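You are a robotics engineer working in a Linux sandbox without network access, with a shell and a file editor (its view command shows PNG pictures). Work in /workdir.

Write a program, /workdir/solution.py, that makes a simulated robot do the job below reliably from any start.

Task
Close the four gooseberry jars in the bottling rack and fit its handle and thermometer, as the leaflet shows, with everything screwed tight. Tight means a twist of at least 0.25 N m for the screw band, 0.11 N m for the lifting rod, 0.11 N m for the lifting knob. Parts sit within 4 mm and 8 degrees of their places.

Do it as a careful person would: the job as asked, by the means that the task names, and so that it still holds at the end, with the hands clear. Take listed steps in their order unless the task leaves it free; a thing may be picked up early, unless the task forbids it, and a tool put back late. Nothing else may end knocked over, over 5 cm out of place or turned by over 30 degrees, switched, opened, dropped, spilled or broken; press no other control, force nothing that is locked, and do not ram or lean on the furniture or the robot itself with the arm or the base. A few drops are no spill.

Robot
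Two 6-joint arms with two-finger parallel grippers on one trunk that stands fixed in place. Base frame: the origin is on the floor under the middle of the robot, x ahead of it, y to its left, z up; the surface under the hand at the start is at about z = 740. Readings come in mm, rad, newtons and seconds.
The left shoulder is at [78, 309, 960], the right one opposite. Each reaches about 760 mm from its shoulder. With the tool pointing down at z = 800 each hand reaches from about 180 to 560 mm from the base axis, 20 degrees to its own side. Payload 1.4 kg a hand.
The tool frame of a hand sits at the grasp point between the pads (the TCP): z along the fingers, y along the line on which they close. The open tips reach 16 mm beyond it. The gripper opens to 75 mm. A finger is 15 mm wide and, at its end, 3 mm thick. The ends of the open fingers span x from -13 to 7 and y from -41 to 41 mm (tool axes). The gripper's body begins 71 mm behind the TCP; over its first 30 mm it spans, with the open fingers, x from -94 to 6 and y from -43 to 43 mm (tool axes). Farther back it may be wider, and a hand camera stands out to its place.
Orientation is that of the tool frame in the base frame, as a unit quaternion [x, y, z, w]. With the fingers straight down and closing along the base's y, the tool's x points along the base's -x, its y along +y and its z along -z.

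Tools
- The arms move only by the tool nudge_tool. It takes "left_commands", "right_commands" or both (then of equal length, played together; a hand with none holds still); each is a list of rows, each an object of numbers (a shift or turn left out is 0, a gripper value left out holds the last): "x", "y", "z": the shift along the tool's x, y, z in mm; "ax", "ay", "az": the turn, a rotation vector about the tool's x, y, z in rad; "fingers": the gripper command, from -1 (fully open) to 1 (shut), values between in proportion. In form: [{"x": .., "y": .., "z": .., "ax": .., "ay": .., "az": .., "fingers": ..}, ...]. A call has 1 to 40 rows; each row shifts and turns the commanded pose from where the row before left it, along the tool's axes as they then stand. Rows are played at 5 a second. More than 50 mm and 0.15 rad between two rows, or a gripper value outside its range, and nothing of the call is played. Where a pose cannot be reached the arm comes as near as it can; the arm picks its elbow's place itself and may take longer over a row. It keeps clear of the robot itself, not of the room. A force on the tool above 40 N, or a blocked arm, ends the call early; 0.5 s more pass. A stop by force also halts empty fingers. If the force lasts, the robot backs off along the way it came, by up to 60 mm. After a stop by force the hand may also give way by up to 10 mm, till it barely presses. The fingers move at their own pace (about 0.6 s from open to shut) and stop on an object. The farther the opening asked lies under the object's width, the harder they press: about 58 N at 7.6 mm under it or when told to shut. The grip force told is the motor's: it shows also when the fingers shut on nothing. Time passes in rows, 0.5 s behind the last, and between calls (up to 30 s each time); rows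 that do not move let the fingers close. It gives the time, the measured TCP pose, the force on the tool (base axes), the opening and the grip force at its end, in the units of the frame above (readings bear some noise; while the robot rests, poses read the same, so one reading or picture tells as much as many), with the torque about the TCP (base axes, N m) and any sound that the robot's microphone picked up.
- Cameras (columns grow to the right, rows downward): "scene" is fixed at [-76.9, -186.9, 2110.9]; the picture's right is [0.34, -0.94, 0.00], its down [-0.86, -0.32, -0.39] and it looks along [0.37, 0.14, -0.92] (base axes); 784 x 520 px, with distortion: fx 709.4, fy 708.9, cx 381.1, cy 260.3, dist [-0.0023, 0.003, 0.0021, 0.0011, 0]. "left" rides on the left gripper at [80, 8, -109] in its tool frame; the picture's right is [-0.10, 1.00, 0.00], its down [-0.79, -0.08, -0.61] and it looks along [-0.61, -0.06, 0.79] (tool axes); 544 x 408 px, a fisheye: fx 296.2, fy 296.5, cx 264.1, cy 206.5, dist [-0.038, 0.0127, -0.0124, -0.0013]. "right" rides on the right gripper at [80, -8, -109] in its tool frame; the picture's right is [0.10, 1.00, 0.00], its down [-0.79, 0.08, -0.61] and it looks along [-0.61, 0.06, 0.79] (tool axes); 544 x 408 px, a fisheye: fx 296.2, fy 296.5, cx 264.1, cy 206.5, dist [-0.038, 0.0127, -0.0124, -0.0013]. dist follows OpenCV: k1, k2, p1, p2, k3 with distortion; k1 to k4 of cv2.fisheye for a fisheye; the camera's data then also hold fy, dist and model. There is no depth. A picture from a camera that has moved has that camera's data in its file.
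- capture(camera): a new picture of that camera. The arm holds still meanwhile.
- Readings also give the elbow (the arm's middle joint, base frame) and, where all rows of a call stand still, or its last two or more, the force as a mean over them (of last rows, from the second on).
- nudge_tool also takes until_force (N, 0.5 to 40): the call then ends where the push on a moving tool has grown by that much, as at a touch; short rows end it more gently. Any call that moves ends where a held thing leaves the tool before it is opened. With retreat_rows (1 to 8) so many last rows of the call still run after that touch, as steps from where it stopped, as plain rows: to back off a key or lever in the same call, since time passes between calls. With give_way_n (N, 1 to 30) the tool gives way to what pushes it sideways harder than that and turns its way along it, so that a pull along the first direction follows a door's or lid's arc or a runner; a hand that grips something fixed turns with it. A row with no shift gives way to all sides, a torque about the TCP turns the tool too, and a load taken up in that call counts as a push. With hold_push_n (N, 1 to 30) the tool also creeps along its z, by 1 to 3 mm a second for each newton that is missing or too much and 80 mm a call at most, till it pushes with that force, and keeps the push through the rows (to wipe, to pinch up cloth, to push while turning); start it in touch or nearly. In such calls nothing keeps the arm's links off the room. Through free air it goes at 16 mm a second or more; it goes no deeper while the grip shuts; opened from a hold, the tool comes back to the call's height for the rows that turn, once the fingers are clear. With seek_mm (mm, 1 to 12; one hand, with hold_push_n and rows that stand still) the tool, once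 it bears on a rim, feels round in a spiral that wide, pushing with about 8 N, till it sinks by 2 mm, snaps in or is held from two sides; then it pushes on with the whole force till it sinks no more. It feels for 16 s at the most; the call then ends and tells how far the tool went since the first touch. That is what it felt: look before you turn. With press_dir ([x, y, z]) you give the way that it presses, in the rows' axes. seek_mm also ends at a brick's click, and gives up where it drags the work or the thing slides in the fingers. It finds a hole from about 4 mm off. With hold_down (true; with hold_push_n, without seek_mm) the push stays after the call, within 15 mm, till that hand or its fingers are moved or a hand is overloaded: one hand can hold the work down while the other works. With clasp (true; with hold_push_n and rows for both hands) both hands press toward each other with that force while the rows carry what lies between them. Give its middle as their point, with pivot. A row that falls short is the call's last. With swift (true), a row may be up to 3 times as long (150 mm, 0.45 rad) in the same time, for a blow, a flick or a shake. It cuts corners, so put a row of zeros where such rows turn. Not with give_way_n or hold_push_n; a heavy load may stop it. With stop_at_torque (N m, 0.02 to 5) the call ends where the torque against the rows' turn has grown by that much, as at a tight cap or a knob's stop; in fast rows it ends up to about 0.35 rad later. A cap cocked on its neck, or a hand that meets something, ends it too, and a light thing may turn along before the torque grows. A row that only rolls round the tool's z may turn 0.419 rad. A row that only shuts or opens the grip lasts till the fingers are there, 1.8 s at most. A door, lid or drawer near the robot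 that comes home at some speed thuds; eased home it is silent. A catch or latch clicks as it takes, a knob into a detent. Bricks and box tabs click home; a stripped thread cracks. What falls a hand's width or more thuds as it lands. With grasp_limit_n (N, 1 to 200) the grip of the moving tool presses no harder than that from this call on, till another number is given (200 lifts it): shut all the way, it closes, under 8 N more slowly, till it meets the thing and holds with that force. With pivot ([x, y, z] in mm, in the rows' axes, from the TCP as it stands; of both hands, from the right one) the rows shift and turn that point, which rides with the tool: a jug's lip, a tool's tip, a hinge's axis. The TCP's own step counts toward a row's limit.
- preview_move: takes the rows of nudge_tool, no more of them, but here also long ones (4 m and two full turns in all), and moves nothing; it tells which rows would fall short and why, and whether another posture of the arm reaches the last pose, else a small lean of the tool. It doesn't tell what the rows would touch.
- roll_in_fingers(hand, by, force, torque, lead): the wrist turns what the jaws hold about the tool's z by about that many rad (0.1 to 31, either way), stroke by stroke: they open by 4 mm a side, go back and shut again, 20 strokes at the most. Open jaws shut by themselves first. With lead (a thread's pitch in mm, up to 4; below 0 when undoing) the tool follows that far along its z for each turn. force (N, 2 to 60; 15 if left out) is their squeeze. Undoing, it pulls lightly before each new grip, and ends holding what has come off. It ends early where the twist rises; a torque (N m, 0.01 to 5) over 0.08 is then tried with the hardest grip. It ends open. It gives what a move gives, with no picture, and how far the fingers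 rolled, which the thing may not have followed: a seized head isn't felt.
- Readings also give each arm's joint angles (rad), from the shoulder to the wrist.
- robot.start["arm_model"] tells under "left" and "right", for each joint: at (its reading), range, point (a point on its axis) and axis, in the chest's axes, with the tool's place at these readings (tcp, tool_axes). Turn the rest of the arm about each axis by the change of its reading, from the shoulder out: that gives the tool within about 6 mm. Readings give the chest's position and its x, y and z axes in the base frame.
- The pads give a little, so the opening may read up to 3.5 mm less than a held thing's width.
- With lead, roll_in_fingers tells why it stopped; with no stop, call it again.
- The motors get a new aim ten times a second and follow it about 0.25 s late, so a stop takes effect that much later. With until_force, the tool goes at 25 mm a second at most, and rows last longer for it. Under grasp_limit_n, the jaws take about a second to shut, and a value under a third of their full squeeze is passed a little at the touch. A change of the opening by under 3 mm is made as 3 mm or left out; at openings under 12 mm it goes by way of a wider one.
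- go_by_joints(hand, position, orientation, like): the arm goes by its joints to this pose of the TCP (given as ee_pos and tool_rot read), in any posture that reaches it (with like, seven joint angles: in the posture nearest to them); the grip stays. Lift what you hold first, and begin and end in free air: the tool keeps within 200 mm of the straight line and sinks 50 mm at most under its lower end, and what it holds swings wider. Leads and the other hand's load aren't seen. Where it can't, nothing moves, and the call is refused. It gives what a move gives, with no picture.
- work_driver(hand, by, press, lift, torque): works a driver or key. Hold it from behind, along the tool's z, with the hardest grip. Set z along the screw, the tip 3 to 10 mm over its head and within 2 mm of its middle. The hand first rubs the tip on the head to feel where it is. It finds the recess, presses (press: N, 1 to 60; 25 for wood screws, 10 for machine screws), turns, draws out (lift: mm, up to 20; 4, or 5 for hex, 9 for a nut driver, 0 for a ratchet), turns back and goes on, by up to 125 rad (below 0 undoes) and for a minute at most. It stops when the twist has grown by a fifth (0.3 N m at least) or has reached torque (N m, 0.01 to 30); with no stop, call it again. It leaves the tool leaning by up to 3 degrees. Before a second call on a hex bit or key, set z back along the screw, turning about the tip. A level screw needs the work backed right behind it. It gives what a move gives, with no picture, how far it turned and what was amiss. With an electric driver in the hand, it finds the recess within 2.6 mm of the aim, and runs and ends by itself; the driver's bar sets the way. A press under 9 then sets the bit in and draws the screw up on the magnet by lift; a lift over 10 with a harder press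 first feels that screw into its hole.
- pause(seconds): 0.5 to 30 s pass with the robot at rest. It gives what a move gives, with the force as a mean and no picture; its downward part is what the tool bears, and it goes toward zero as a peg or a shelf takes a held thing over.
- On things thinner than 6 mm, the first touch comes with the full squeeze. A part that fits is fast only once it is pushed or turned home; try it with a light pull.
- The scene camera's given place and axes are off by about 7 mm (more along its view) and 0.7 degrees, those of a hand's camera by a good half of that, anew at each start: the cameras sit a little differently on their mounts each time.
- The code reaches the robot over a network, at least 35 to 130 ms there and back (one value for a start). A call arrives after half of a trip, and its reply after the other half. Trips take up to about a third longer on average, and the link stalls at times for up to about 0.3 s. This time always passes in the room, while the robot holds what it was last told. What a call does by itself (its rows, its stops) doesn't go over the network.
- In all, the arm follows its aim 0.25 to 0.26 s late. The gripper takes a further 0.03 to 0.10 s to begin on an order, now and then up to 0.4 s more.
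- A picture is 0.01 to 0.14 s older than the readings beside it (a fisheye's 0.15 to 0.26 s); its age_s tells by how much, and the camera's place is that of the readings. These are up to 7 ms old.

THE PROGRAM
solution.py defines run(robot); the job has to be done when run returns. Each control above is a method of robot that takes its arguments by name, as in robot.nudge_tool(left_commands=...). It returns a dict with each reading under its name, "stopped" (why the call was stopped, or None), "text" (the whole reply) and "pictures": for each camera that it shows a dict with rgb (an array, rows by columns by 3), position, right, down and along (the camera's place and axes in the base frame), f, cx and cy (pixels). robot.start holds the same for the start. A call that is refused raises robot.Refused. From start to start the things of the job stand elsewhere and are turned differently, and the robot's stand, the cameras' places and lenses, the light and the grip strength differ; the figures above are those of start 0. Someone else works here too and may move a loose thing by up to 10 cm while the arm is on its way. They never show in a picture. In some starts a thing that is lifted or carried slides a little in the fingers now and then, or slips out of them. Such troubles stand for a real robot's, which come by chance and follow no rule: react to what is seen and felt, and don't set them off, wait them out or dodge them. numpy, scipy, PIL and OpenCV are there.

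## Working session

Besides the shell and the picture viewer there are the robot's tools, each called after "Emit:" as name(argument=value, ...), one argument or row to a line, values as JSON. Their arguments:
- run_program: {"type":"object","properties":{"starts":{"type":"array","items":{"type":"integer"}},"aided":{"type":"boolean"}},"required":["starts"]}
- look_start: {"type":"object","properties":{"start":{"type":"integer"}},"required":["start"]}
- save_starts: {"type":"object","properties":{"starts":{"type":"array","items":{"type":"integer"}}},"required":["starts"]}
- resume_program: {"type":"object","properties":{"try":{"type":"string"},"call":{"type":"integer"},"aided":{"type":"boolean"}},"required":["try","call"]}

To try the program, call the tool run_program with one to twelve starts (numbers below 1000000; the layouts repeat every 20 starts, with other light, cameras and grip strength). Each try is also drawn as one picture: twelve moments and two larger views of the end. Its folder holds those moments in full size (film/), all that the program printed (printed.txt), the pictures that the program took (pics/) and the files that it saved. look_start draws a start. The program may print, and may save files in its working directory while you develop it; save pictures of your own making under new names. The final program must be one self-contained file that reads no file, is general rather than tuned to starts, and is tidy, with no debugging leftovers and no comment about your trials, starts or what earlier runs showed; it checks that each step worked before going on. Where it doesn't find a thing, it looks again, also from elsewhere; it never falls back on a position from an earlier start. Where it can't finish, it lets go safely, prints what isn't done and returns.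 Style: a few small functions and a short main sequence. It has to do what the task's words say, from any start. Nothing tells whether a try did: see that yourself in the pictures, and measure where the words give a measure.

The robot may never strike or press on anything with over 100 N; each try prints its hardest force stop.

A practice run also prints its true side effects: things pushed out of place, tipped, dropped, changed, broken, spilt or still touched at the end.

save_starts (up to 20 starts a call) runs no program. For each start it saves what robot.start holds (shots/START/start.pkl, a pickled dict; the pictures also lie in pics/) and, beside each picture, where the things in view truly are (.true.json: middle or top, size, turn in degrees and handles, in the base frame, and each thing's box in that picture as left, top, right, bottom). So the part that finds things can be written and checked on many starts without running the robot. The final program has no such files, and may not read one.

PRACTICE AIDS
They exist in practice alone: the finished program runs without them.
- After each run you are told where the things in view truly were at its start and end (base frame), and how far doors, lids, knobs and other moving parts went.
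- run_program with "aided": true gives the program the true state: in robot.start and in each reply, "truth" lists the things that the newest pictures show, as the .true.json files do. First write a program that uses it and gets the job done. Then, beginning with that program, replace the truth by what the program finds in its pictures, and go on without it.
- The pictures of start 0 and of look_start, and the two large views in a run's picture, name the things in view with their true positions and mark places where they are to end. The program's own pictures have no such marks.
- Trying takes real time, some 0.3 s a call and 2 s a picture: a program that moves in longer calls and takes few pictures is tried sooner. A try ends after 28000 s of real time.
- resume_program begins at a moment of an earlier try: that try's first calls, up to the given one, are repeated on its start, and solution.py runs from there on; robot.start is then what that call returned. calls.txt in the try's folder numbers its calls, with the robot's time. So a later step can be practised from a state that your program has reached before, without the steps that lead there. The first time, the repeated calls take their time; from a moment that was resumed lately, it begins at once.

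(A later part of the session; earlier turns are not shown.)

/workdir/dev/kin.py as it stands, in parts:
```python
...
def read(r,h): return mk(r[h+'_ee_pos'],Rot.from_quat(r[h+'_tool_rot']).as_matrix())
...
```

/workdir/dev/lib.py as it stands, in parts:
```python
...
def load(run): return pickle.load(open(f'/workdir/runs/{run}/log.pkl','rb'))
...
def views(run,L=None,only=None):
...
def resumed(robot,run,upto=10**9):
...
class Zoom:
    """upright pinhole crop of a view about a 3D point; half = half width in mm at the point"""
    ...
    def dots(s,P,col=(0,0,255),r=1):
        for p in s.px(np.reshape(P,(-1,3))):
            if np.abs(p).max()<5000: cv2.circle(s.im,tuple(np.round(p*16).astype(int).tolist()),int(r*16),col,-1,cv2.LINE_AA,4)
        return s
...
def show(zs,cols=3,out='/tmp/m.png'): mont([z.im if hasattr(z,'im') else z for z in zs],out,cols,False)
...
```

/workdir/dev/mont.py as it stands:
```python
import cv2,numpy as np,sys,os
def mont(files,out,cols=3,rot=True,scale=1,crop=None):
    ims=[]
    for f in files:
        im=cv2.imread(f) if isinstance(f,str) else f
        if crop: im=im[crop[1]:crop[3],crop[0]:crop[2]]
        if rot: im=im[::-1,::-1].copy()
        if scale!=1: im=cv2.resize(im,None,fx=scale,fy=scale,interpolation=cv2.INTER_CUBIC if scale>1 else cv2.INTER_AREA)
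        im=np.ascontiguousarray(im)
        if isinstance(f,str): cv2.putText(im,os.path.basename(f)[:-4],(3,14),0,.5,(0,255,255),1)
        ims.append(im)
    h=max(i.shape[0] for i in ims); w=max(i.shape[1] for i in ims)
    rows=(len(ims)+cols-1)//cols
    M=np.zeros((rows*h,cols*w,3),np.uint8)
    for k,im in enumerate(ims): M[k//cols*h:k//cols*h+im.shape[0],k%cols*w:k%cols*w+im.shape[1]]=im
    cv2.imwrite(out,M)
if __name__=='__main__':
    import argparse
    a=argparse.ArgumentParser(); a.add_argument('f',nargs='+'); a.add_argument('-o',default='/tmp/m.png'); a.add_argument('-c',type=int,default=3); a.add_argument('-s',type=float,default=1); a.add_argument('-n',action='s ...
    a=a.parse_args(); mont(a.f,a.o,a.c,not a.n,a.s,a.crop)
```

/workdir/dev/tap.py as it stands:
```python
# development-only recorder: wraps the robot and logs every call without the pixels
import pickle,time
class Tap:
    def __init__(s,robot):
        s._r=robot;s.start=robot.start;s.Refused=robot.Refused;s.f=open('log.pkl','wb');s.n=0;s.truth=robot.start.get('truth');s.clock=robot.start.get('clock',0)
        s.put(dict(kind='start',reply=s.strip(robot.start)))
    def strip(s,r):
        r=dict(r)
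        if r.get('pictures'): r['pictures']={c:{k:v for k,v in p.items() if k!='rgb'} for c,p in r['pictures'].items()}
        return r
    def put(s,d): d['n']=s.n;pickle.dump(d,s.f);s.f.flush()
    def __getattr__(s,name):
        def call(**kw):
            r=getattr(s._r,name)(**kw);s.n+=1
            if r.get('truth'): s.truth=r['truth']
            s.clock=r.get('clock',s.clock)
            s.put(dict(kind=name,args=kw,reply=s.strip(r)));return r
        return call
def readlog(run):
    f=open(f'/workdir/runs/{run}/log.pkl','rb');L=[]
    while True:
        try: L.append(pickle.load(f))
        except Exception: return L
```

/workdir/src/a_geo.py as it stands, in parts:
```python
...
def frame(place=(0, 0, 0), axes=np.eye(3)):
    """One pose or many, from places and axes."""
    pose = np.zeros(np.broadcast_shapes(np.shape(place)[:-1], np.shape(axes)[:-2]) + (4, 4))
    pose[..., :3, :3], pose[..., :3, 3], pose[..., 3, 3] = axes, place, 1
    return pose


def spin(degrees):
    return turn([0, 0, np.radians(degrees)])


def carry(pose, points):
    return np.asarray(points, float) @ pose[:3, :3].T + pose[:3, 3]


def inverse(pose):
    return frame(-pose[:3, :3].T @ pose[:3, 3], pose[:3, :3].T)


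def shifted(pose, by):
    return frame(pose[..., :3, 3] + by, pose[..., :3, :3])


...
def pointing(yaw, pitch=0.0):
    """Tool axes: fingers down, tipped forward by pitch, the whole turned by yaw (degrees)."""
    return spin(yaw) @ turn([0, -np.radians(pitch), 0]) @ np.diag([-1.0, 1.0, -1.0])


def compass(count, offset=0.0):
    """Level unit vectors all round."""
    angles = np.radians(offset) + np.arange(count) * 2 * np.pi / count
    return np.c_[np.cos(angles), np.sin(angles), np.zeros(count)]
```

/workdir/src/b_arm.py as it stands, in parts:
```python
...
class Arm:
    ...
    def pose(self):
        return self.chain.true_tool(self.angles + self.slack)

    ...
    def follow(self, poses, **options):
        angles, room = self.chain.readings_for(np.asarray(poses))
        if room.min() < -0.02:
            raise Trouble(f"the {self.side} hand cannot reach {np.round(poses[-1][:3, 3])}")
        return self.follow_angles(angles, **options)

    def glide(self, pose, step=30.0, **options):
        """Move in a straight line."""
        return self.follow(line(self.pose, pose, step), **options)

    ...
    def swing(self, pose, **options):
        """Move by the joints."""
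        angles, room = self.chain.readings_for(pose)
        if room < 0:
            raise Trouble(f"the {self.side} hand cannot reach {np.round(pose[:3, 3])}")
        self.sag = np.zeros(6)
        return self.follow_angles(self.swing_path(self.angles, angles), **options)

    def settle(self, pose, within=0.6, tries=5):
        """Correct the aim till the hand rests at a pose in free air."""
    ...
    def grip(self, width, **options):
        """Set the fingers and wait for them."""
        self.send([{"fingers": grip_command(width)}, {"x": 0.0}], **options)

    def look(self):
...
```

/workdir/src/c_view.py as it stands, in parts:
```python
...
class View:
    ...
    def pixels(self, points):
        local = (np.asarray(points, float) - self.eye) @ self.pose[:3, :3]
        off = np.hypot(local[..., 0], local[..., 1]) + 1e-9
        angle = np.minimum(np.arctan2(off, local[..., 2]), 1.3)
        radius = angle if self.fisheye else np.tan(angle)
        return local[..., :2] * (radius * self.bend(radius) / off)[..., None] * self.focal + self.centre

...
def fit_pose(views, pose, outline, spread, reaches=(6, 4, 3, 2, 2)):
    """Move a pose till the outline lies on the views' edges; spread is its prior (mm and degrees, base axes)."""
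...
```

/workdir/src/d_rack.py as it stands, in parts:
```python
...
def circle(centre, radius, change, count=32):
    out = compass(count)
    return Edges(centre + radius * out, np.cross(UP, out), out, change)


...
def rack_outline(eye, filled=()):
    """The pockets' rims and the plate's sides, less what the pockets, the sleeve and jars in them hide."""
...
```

View /tmp/m.png

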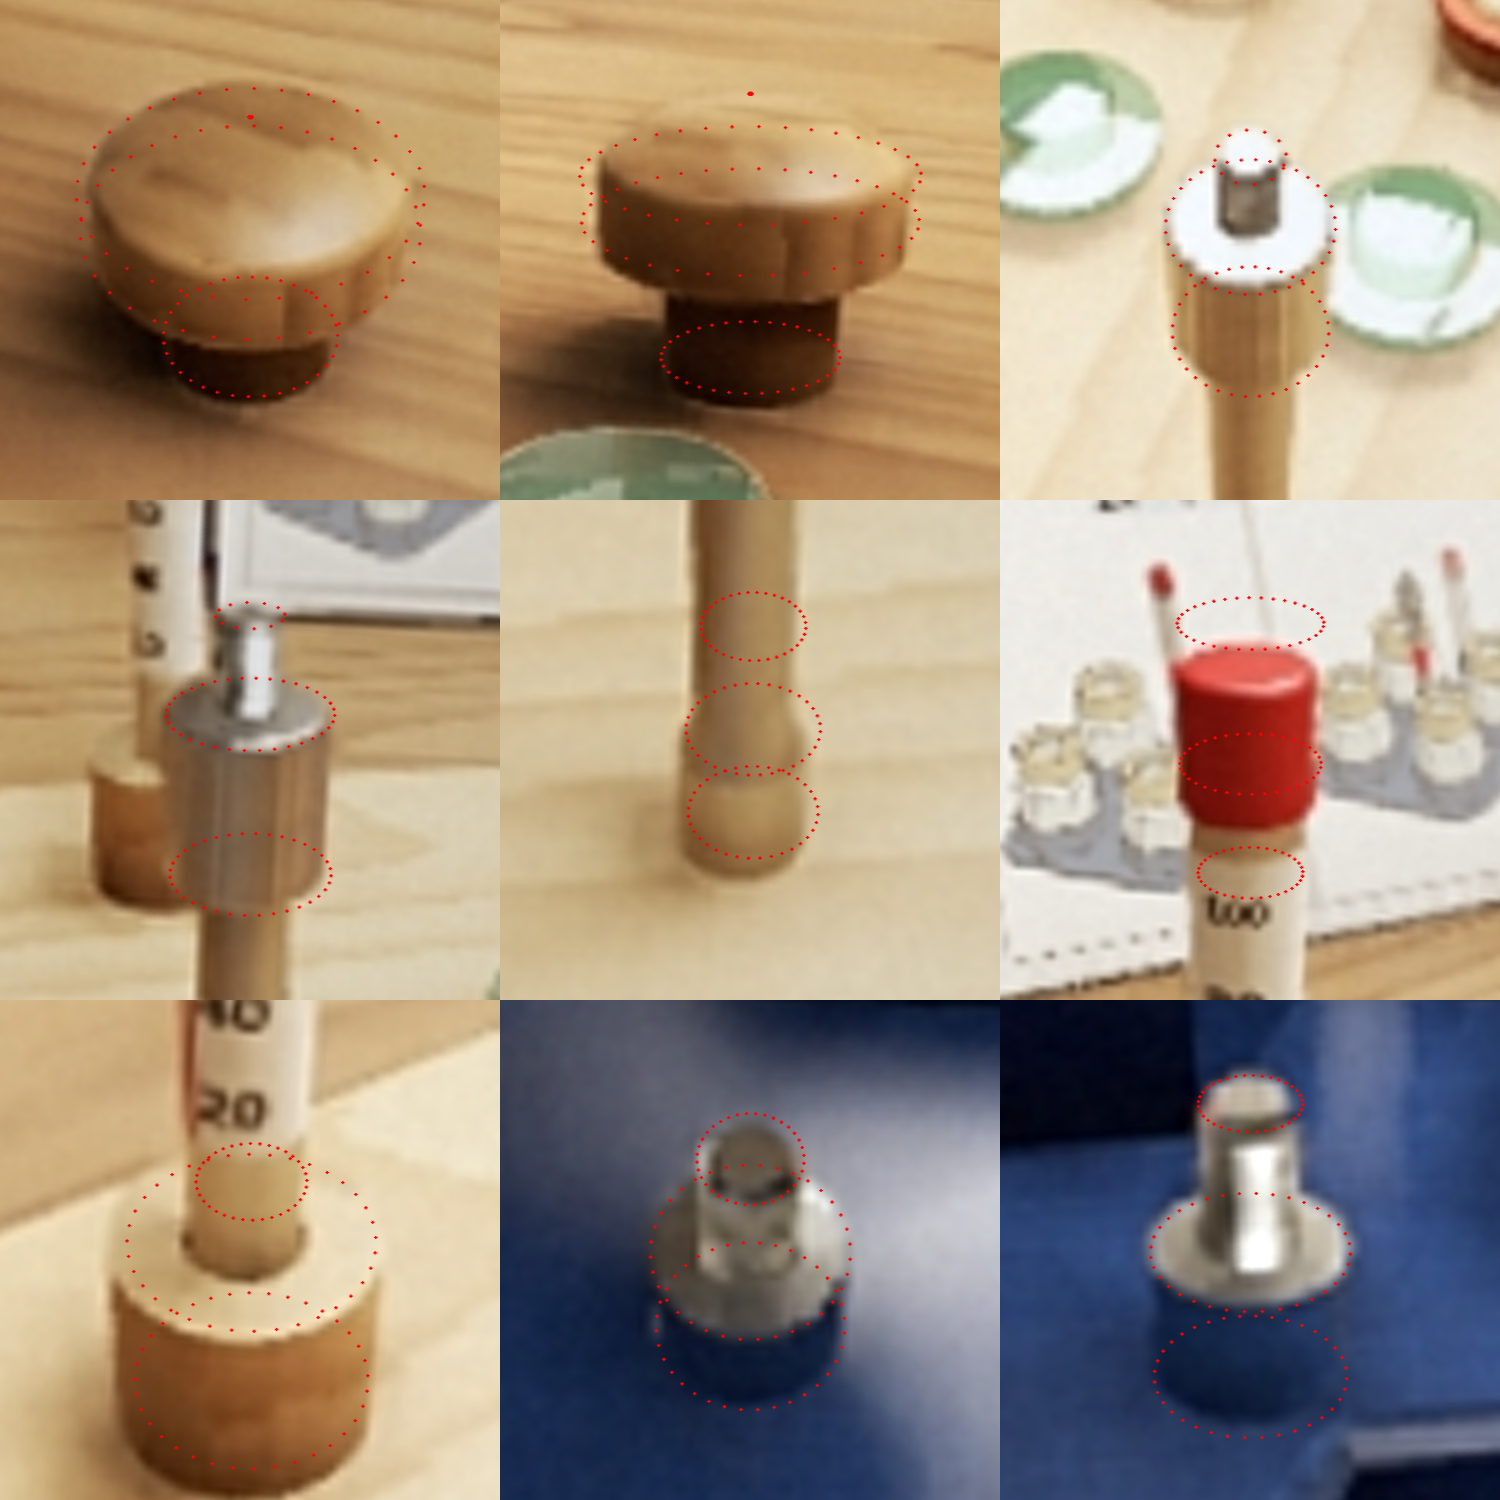

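```bash
cd /workdir; python dev/mont.py runs/007_start18/pics/{096,098,100,103}_right.png runs/007_start18/pics/{158,164}_left.png  runs/007_start18/pics/{169_right,170_left,173_left}.png -c 3 -s 1.1 -o /tmp/m.png
```

```text
(no output)
```

View /tmp/m.png

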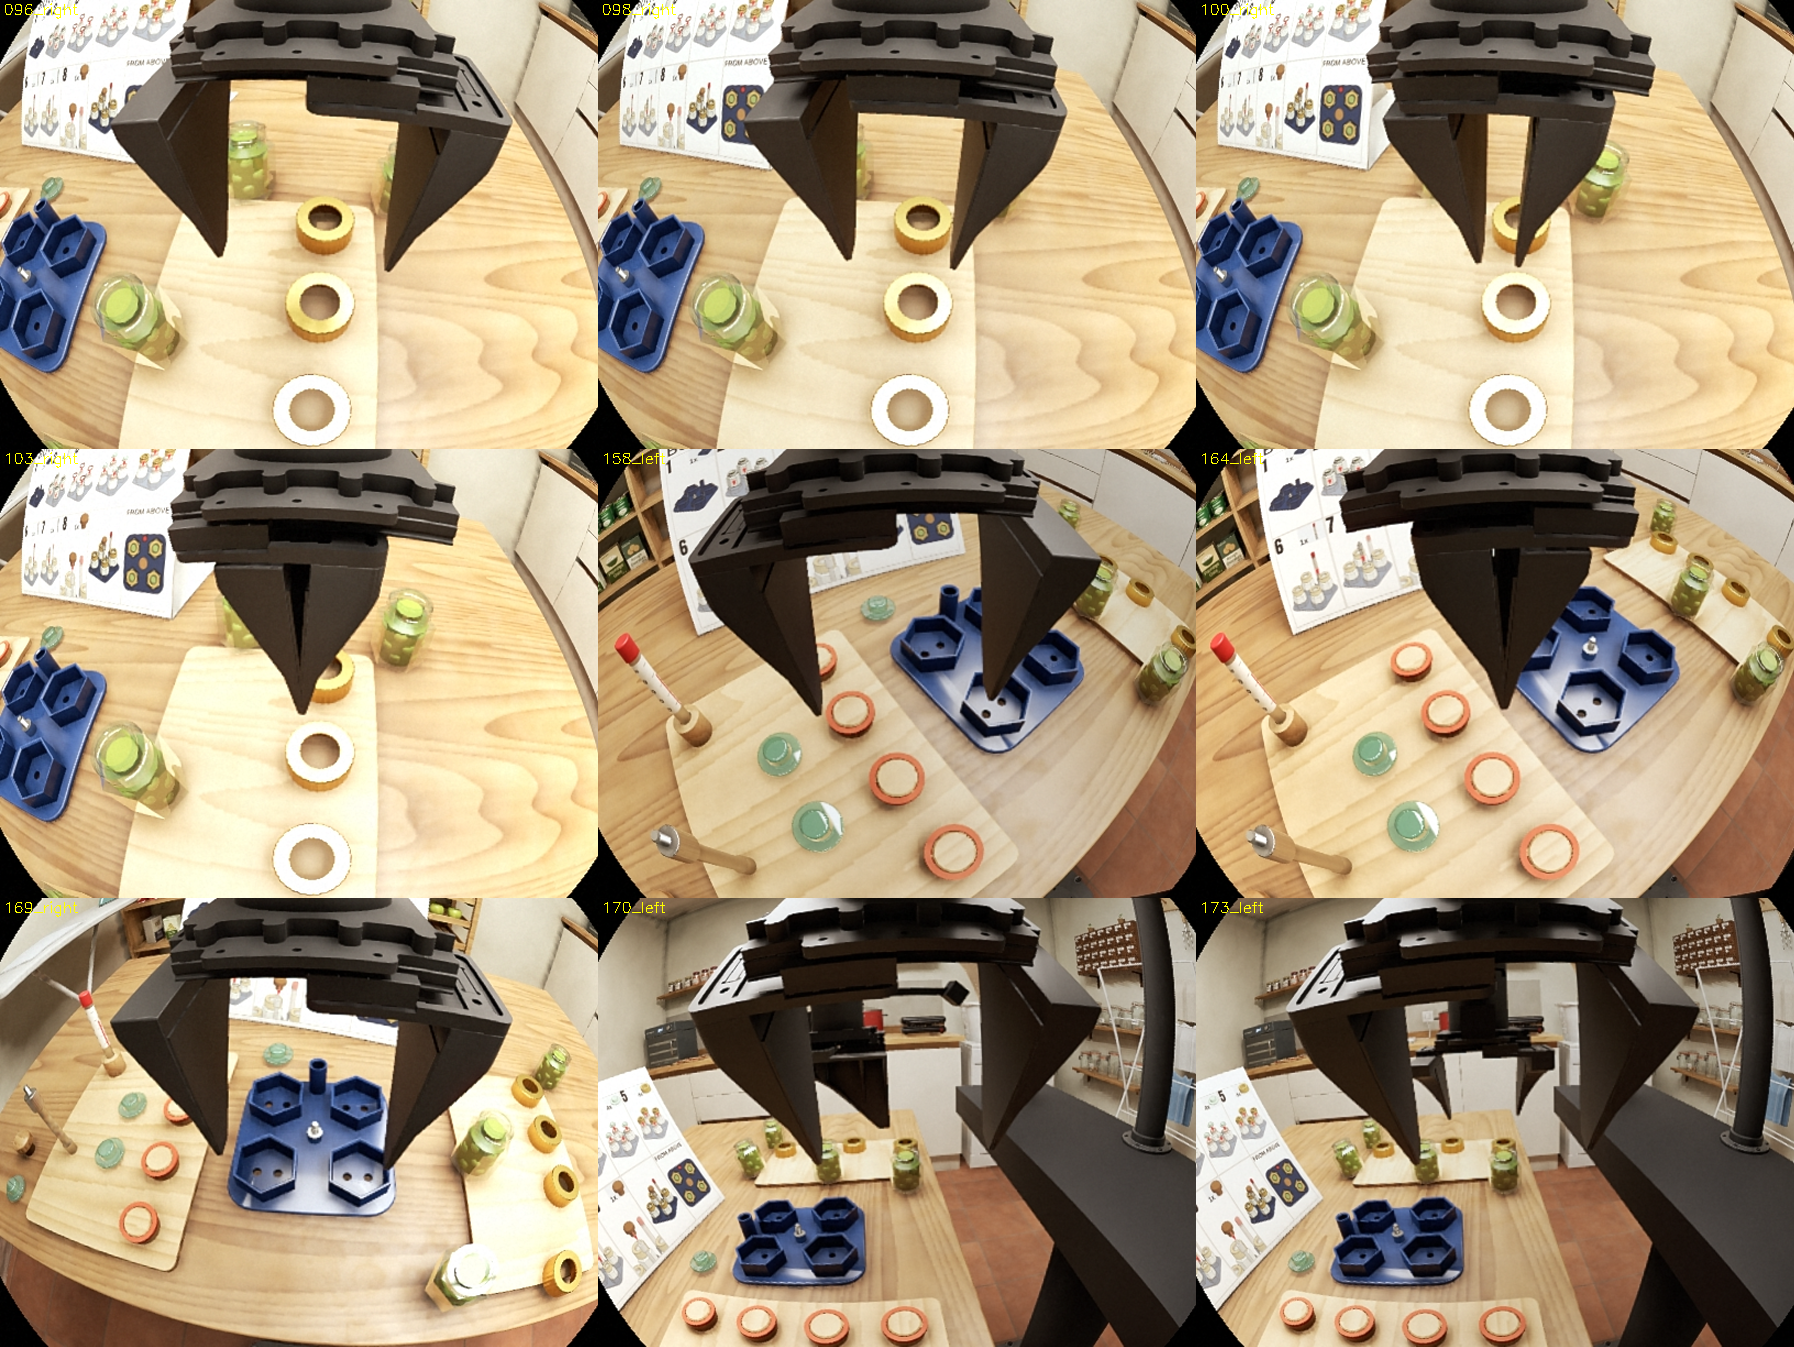

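```bash
cd /workdir; cat > /tmp/a.py <<'E'
import sys;sys.path.insert(0,'/workdir/dev')
from lib import *
V=[v for v in views('007_start18') if v.tag=='other']
Z=[]
for r,l in zip(V[::2],V[1::2]):
    z=Zoom(l,carry(r.tool,[-20,0,-55]),110,900,.45)
    if not Z:
        g=np.array([[x,38,h] for x in range(-100,101,20) for h in range(-140,21,20)])
    else: g=np.array([[0,y,h] for y in range(-100,101,20) for h in range(-140,21,20)])
    z.dots(carry(r.tool,g),r=2);z.dots(carry(r.tool,[[0,38,0],[0,-38,0]]),(0,255,0),3);Z.append(z)
show(Z,2)
E
python /tmp/a.py
```

```text
(no output)
```

View /tmp/m.png

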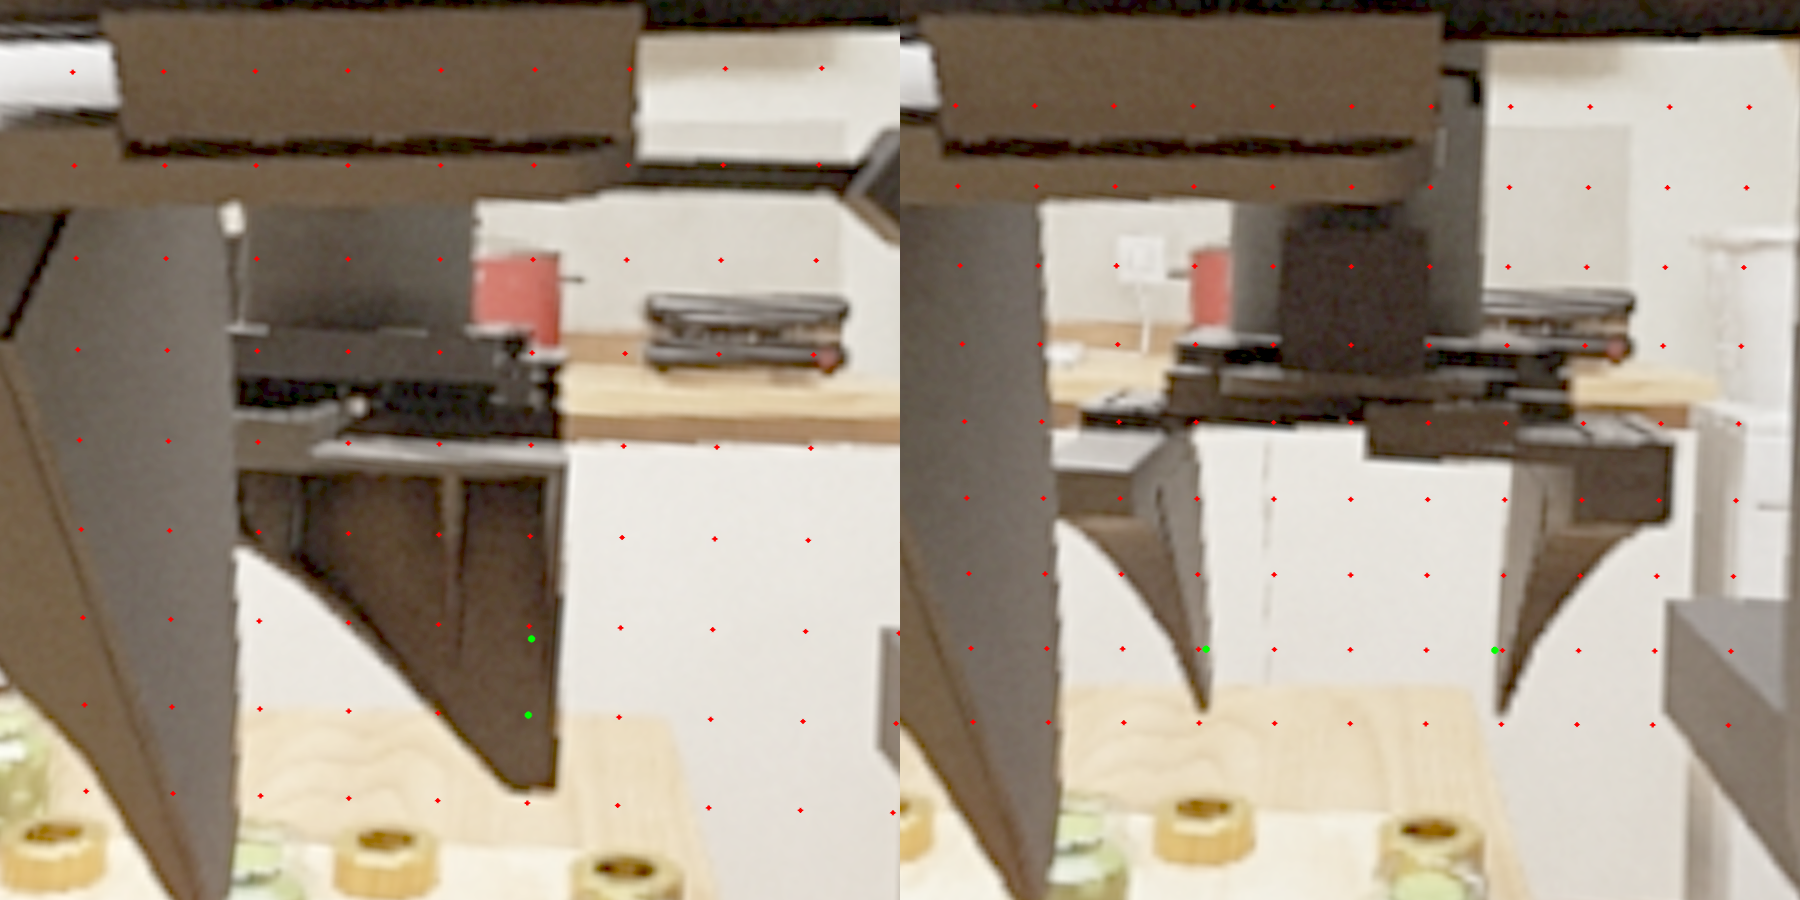

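```bash
cd /workdir
cat > /tmp/a.py <<'E'
import json,numpy as np
for s in range(20):
    T=json.load(open(f'/workdir/shots/{s}/pics/000_scene.true.json'))['things']
    r=[t for t in T if 'rack' in t['name']][0];c=np.array(r['centre'][:2]);a=np.radians(r['yaw']+90);R=np.array([[np.cos(a),-np.sin(a)],[np.sin(a),np.cos(a)]])
    P=c+np.array([[47,-47],[47,47],[-47,-47],[-47,47],[75,0],[0,0]])@R.T
    dl=lambda p:np.linalg.norm(np.array(p)[...,:2]-[60,300],axis=-1).round().astype(int);dr=lambda p:np.linalg.norm(np.array(p)[...,:2]-[60,-300],axis=-1).round().astype(int)
    g=lambda n:np.array([t['centre'] for t in T if n in t['name']])
    print(s,c,'L',dl(P),'R',dr(P),'rings L',dl(g('ring')),'R',dr(g('ring')),'jars',dr(g('jar')),'lids',dl(g('lid')),'th',dl(g('therm')))
E
python /tmp/a.py
```

```text
0 [437. -76.] L [599 541 532 466 591 532] R [455 504 373 432 502 439] rings L [311 369 432 499] R [446 488 537 592] jars [314 551 499 219] lids [335 331 400 320] th [455]
1 [434. -58.] L [583 532 511 452 580 518] R [455 512 379 446 505 445] rings L [279 342 410 479] R [490 528 574 626] jars [240 299 378 547] lids [262 313 386 536] th [450]
2 [ 492. -180.] L [712 656 642 580 706 646] R [476 511 387 430 518 448] rings L [453 509 570 634] R [432 491 554 619] jars [332 415 535 567] lids [478 466 532 478] th [574]
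3 [ 470. -125.] L [657 595 593 524 647 591] R [473 509 384 428 515 446] rings L [382 439 501 566] R [433 484 541 602] jars [242 271 266 340] lids [573 398 466 491] th [513]
4 [410.  50.] L [496 446 424 365 493 430] R [499 561 429 499 551 495] rings L [234 307 381 455] R [580 613 653 699] jars [380 583 259 598] lids [284 300 375 510] th [458]
5 [ 461. -135.] L [658 590 600 525 643 592] R [465 495 374 410 505 434] rings L [382 439 501 566] R [433 484 541 602] jars [273 302 454 588] lids [454 398 466 638] th [513]
6 [476. 139.] L [504 484 416 390 519 446] R [599 671 539 618 652 605] rings L [277 352 426 501] R [692 725 764 808] jars [578 329 533 526] lids [340 367 439 484] th [533]
7 [509.  61.] L [574 528 498 444 574 509] R [592 642 511 568 639 576] rings L [331 405 479 554] R [626 668 715 767] jars [359 522 675 583] lids [592 400 475 631] th [557]
8 [432. -98.] L [611 545 552 478 598 545] R [448 487 360 408 491 423] rings L [311 369 432 499] R [446 488 537 592] jars [324 444 252 527] lids [397 331 400 381] th [455]
9 [440.  59.] L [511 482 425 391 521 450] R [514 588 458 540 568 523] rings L [283 356 430 504] R [602 639 683 732] jars [475 596 584 439] lids [291 350 425 517] th [507]
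10 [448. -35.] L [579 525 509 447 574 513] R [483 536 404 466 531 470] rings L [321 387 456 527] R [515 558 608 663] jars [280 591 435 571] lids [602 361 434 562] th [500]
11 [516. -75.] L [657 594 595 524 645 590] R [540 570 449 484 579 508] rings L [383 445 511 579] R [525 582 641 705] jars [625 311 331 323] lids [336 412 482 290] th [538]
12 [424. -96.] L [604 538 546 472 590 538] R [441 481 354 403 485 417] rings L [277 343 412 482] R [487 522 564 613] jars [201 211 267 511] lids [219 317 390 378] th [458]
13 [458. -62.] L [604 545 539 472 596 538] R [484 528 400 452 530 464] rings L [321 387 456 527] R [515 558 608 663] jars [318 529 571 276] lids [221 361 434 447] th [500]
14 [ 536. -171.] L [736 670 676 603 722 670] R [532 550 439 461 567 493] rings L [453 509 570 634] R [432 491 554 619] jars [367 330 504 578] lids [347 466 532 461] th [574]
15 [519.  62.] L [576 552 489 460 589 517] R [583 651 518 593 636 585] rings L [327 401 476 550] R [642 686 735 788] jars [429 519 628 489] lids [343 396 471 605] th [554]
16 [ 511. -197.] L [737 669 680 605 722 671] R [503 519 409 429 536 463] rings L [453 509 570 634] R [432 491 554 619] jars [478 425 638 314] lids [742 466 532 549] th [574]
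17 [394.  22.] L [501 444 435 368 494 435] R [471 530 398 466 521 464] rings L [253 321 392 464] R [535 570 613 662] jars [210 535 542 436] lids [355 303 377 546] th [451]
18 [467. -28.] L [589 532 522 456 582 523] R [509 554 425 479 555 490] rings L [321 387 456 527] R [515 558 608 663] jars [280 399 572 569] lids [280 361 434 606] th [500]
19 [469.  61.] L [537 498 458 411 541 474] R [550 612 479 549 601 546] rings L [283 356 430 504] R [602 639 683 732] jars [520 239 406 591] lids [263 350 425 427] th [507]
```

```bash
cd /workdir; cat > src/c_hand.py <<'E'


# ---------------------------------------------------------------- the hand's shape

# Slices of a finger: z, the x of its slanted edge, its thickness. Its straight edge is at x = 6.
FINGER = np.array([[16.5, -4, 2.5], [8, -13, 5], [0, -21, 8], [-10, -30, 12], [-20, -39, 18], [-29, -51, 27],
                   [-36, -64, 42], [-47, -92, 43], [-60, -94, 43]])


def finger_slices(width, side):
    """Corners of each slice of one finger, in the tool's frame."""
    return np.array([[[x, side * (width / 2 + y), z] for x in (6, back) for y in (0, thick)] for z, back, thick in FINGER])


def block(xs, ys, zs):
    return np.array(list(itertools.product(xs, ys, zs)), float)


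def hand_shape(width):
    """Points over the fingers, the gripper's body, the camera and the wrist, in the tool's frame."""
    fingers = np.concatenate([finger_slices(width, side) for side in (-1, 1)])
    between = [fingers[:, :2] + share * (fingers[:, 2:] - fingers[:, :2]) for share in (0, 0.33, 0.67, 1)]
    return np.vstack([np.reshape(between, (-1, 3)), block(range(-94, 7, 20), range(-50, 51, 20), [-58]),
                      block([62, 80, 100], [-26, -9, 9, 26], [-92, -125]), block([25, 45], [-10, 10], [-112]),
                      block([-85, -44, -3], [-40, 0, 40], [-120, -160, -200, -240])])


def hand_points(poses, width):
    return hand_shape(width) @ np.swapaxes(poses[..., :3, :3], -1, -2) + poses[..., None, :3, 3]


def hide(view, points, margin):
    """Take the hull of some points out of the view's free pixels."""
    hull = cv2.convexHull(np.int32(np.round(view.pixels(points))))
    cv2.fillConvexPoly(view.free, hull, 0)
    cv2.polylines(view.free, [hull], True, 0, 2 * margin)


def hide_hand(view, width):
    for side in (-1, 1):
        slices = carry(view.tool, finger_slices(width, side))
        for index in range(len(slices) - 1):
            hide(view, slices[index:index + 2].reshape(-1, 3), 3 + index // 2)
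    for y in range(-60, 60, 20):
        hide(view, carry(view.tool, block([-94, 6], [y, y + 20], [-52, -75, -100, -130])), 6)
E
cat > /tmp/a.py <<'E'
import sys;sys.path.insert(0,'/workdir/dev')
from lib import *
V=[v for v in views('007_start18') if v.tag=='fingers']
ims=[]
for v in V[:2]+V[3:6]+V[7:]:
    im=cv2.resize(np.ascontiguousarray(v.raw[...,::-1]),None,fx=2,fy=2,interpolation=cv2.INTER_CUBIC);im=np.uint8(255*(im/255.)**.7)
    c,_=cv2.findContours(cv2.resize(v.free,None,fx=2,fy=2),cv2.RETR_LIST,cv2.CHAIN_APPROX_NONE);cv2.drawContours(im,c,-1,(255,0,0),1)
    for s in(-1,1):
        for p in v.pixels(carry(v.tool,finger_slices(v.width,s))).reshape(-1,2): cv2.circle(im,tuple(np.int32(p*2+1).tolist()),2,(0,0,255),-1)
    ims.append(im[280:,130:950]);print(v.width,v.errors[6:9])
mont(ims,'/tmp/m.png',2)
E
python /tmp/a.py
```

```text
75.1 [-1.57 -1.42 -1.11]
44.9 [-1.57 -1.42 -1.11]
0.0 [-1.57 -1.42 -1.11]
75.1 [-1.79 -0.62  3.31]
44.9 [-1.79 -0.62  3.31]
0.0 [-1.79 -0.62  3.31]
```

View /tmp/m.png

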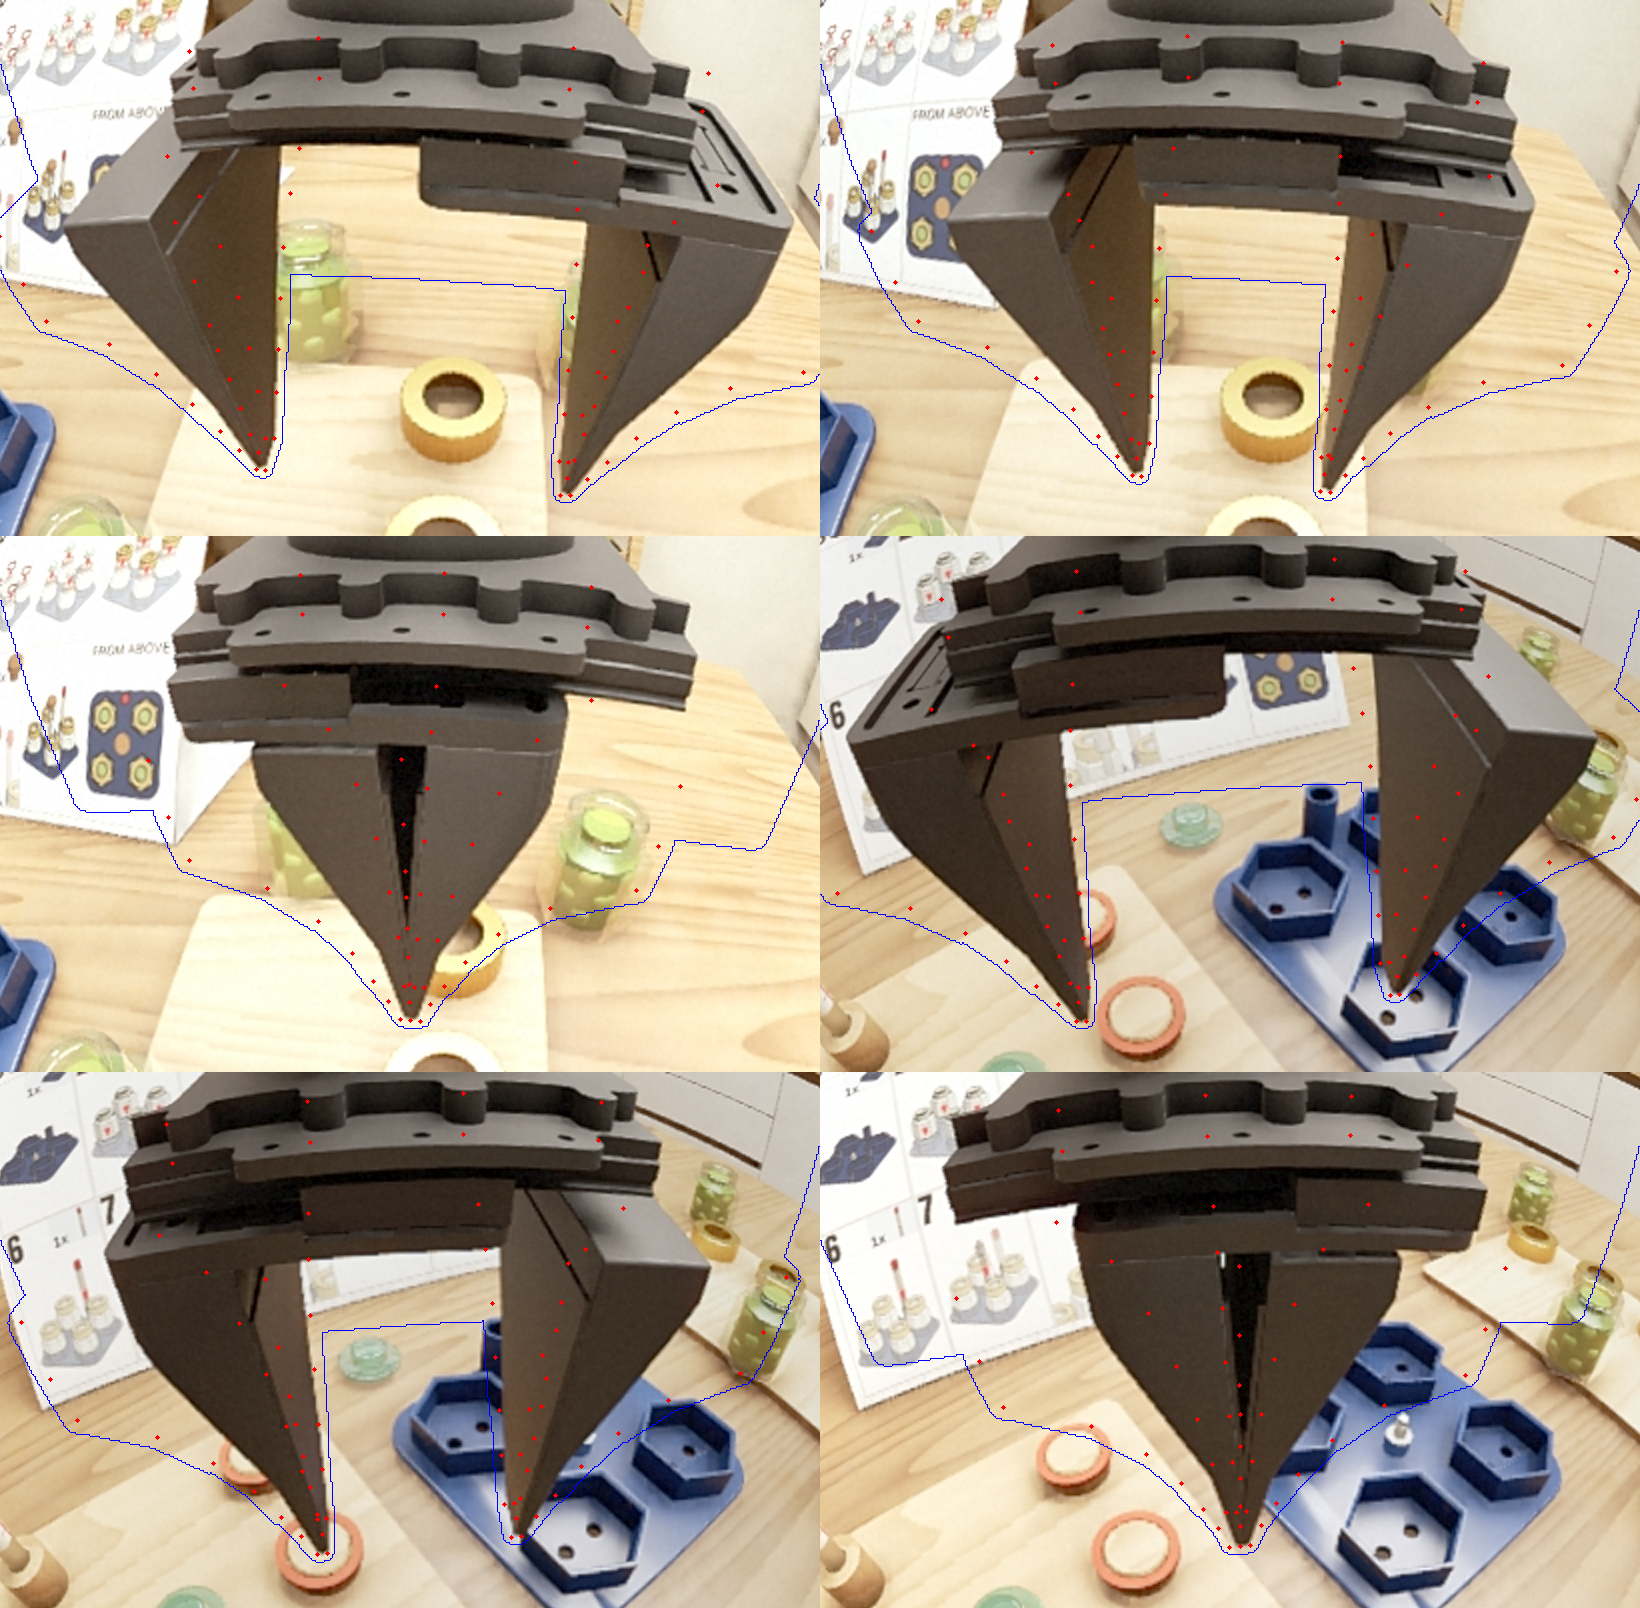

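```bash
cd /workdir; python - <<'E'
s=open('src/c_hand.py').read()
a=s.index("FINGER = ");b=s.index("def finger_slices")
s=s[:a]+'''FINGER = np.array([[16, -4, 2.5], [8, -13, 4], [0, -21, 6], [-10, -30, 8.5], [-20, -39, 11.5], [-30, -52, 14.5],
                   [-40, -68, 17], [-52, -92, 20], [-66, -94, 21]])


'''+s[b:]
s=s.replace("range(-50, 51, 20), [-58])","range(-50, 51, 20), [-64])")
s=s.replace("""    for y in range(-60, 60, 20):
        hide(view, carry(view.tool, block([-94, 6], [y, y + 20], [-52, -75, -100, -130])), 6)""","""    for y in range(-50, 50, 20):
        hide(view, carry(view.tool, block([-94, 6], [y, y + 20], [-63, -80, -100, -130])), 6)""")
open('src/c_hand.py','w').write(s)
E
sed -i 's/V\[:2\]+V\[3:6\]+V\[7:\]/[V[0],V[5]]/' /tmp/a.py; python /tmp/a.py
```

```text
75.1 [-1.57 -1.42 -1.11]
44.9 [-1.79 -0.62  3.31]
```

View /tmp/m.png

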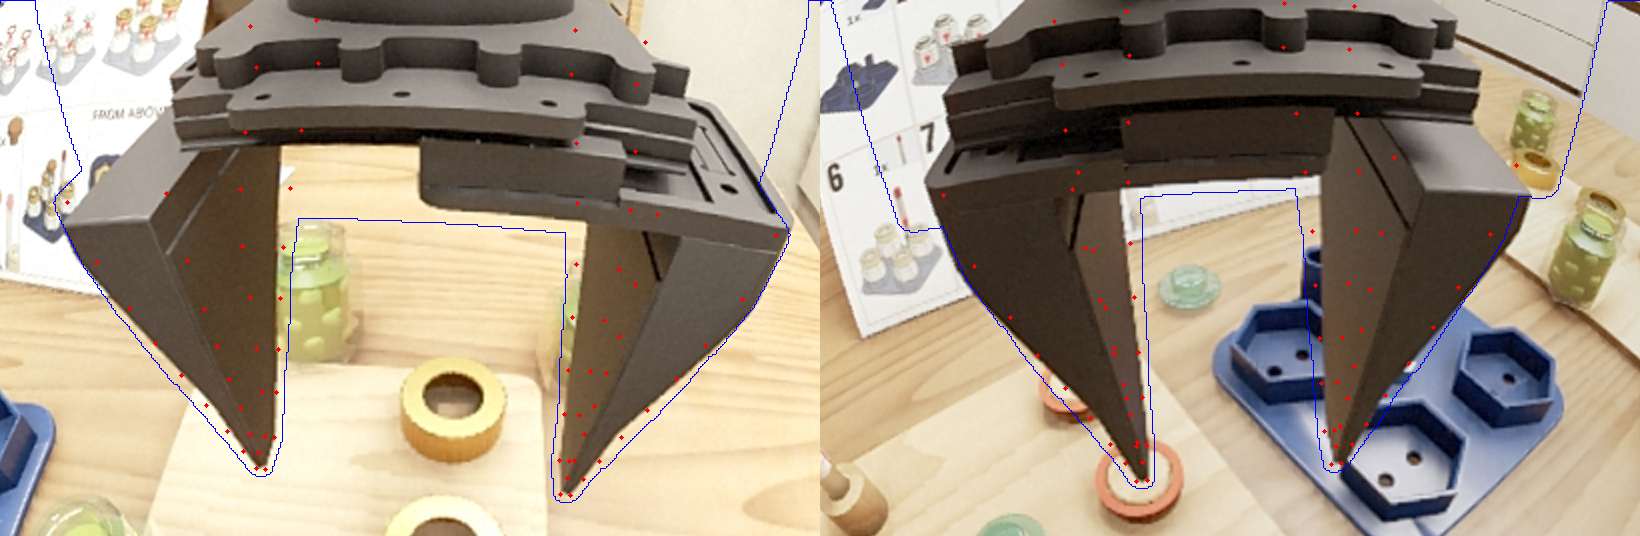

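```bash
cd /workdir; sed -i 's/\[-20, -39, 11.5\], \[-30, -52, 14.5\]/[-20, -39, 12.5], [-30, -52, 16.5]/; s/\[-40, -68, 17\], \[-52, -92, 20\], \[-66, -94, 21\]/[-40, -68, 20], [-52, -92, 23], [-66, -94, 24]/' src/c_hand.py
cat > dev/exp.py <<'E'
from lib import *
park={'left':frame([230,480,970],pointing(20)),'right':frame([230,-480,970],pointing(-20))}
def say(a,t,goal=None):
    r=a.reply;m=gap(goal,a.pose) if goal is not None else np.r_[a.pose[:3,3],0,0,0]
    extra=' | '.join(l for l in r['text'].split('\n') if l and not l.startswith(('left_','right_','chest','clock')))
    print(f"{a.robot.n:3d} {t:10s} p{m[:3].round(1)} r{np.degrees(m[3:]).round(1)} F{a.force.round(1)} T{a.torque} w{a.width} g{a.squeeze} {r['stopped'] or ''} {extra[:300]}",flush=True)
def at(point,yaw,pitch,local=(0,0,8)):
    R=pointing(yaw,pitch);return frame(np.array(point,float)-R@np.array(local,float),R)
def up(T,h): return shifted(T,[0,0,h])
def hop(a,T,z):
    if a.pose[2,3]<z-5: a.glide(up(a.pose,z-a.pose[2,3]))
    a.swing(up(T,max(0,z-T[2,3])));a.glide(T,rest=1)
def truth(robot,name):
    for t in robot.truth or []:
        if name in t['name']: print('   truth',t['name'],t['centre'],t['yaw'],t['tilt'],t['foot_top_z'])
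def refit(a,rack,held=None,filled=()):
    v=a.look()
    if held is not None: hide(v,carry(a.pose,held),3)
    f=fit_pose([v],rack,lambda e:rack_outline(e,filled),[4,4,4,.3,.3,2]);print('rack',gap(rack,f.pose)[:3],np.degrees(gap(rack,f.pose)[3:]),f.share,f.count);return f.pose
def cyl(T,pose,r,z0,z1): return carry(inverse(T)@pose,np.vstack([compass(12)*r+z*UP for z in(z0,z1)]))
E
cat > solution.py <<'E'
import sys;sys.path.insert(0,'/workdir/dev')
from exp import *
def run(robot):
    robot,A,log=resumed(robot,'006_start18');L,R=A['left'],A['right']
    rack=[d for d in log if d['kind']=='rack'][0]['pose'];robot.tag='jar'
    jar=frame([449,-213,750],spin(1));G=at([449,-213,786],31,10)
    hop(R,up(G,60),900);R.settle(up(G,60));say(R,'above',up(G,60));R.look()
    R.glide(G,step=12,rest=1);say(R,'down',G);R.settle(G);say(R,'settled',G)
    R.grip(0,grasp_limit_n=30);say(R,'grip',G);held=inverse(R.pose)@jar
    R.glide(up(G,50),rest=2);say(R,'lift',up(G,50));R.look()
    hull=cyl(np.eye(4),held,30,0,73)
    def goal(): return frame(carry(rack,POCKETS[2]+4.6*UP),rack[:3,:3]@spin(-30))@inverse(held)
    hop(R,up(goal(),35),860);R.settle(up(goal(),35));rack=refit(R,rack,hull);P=goal();R.settle(up(P,28),.3);say(R,'hover',P);R.look()
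    for h in(24,20,16,10,4,0,-2,-4): R.follow([up(P,h)],rest=2);say(R,f'h{h}',P)
    R.look();R.grip(66);say(R,'open',P);R.glide(up(P,70),rest=2);R.look();truth(robot,'jar');truth(robot,'rack');R.swing(park['right'])
    robot.tag='ring'
    G=at([410,135,763.5],-25,15,(0,0,12));hop(L,up(G,30),930);L.grip(58);L.settle(up(G,30));L.look()
    L.glide(G,step=8,rest=1);L.settle(G);say(L,'settled',G);L.look()
    L.grip(0,grasp_limit_n=3);say(L,'grip',G);L.look();held=inverse(L.pose)@frame([410,135,762])
    L.glide(up(G,40),step=8,rest=2);say(L,'lift',G);L.look()
    for f in(6,12,25): L.grip(0,grasp_limit_n=f);say(L,f'grip{f}',G);L.look()
    L.grip(0,grasp_limit_n=3);say(L,'grip3',G);L.look();truth(robot,'ring')
E
```

```text
(no output)
```

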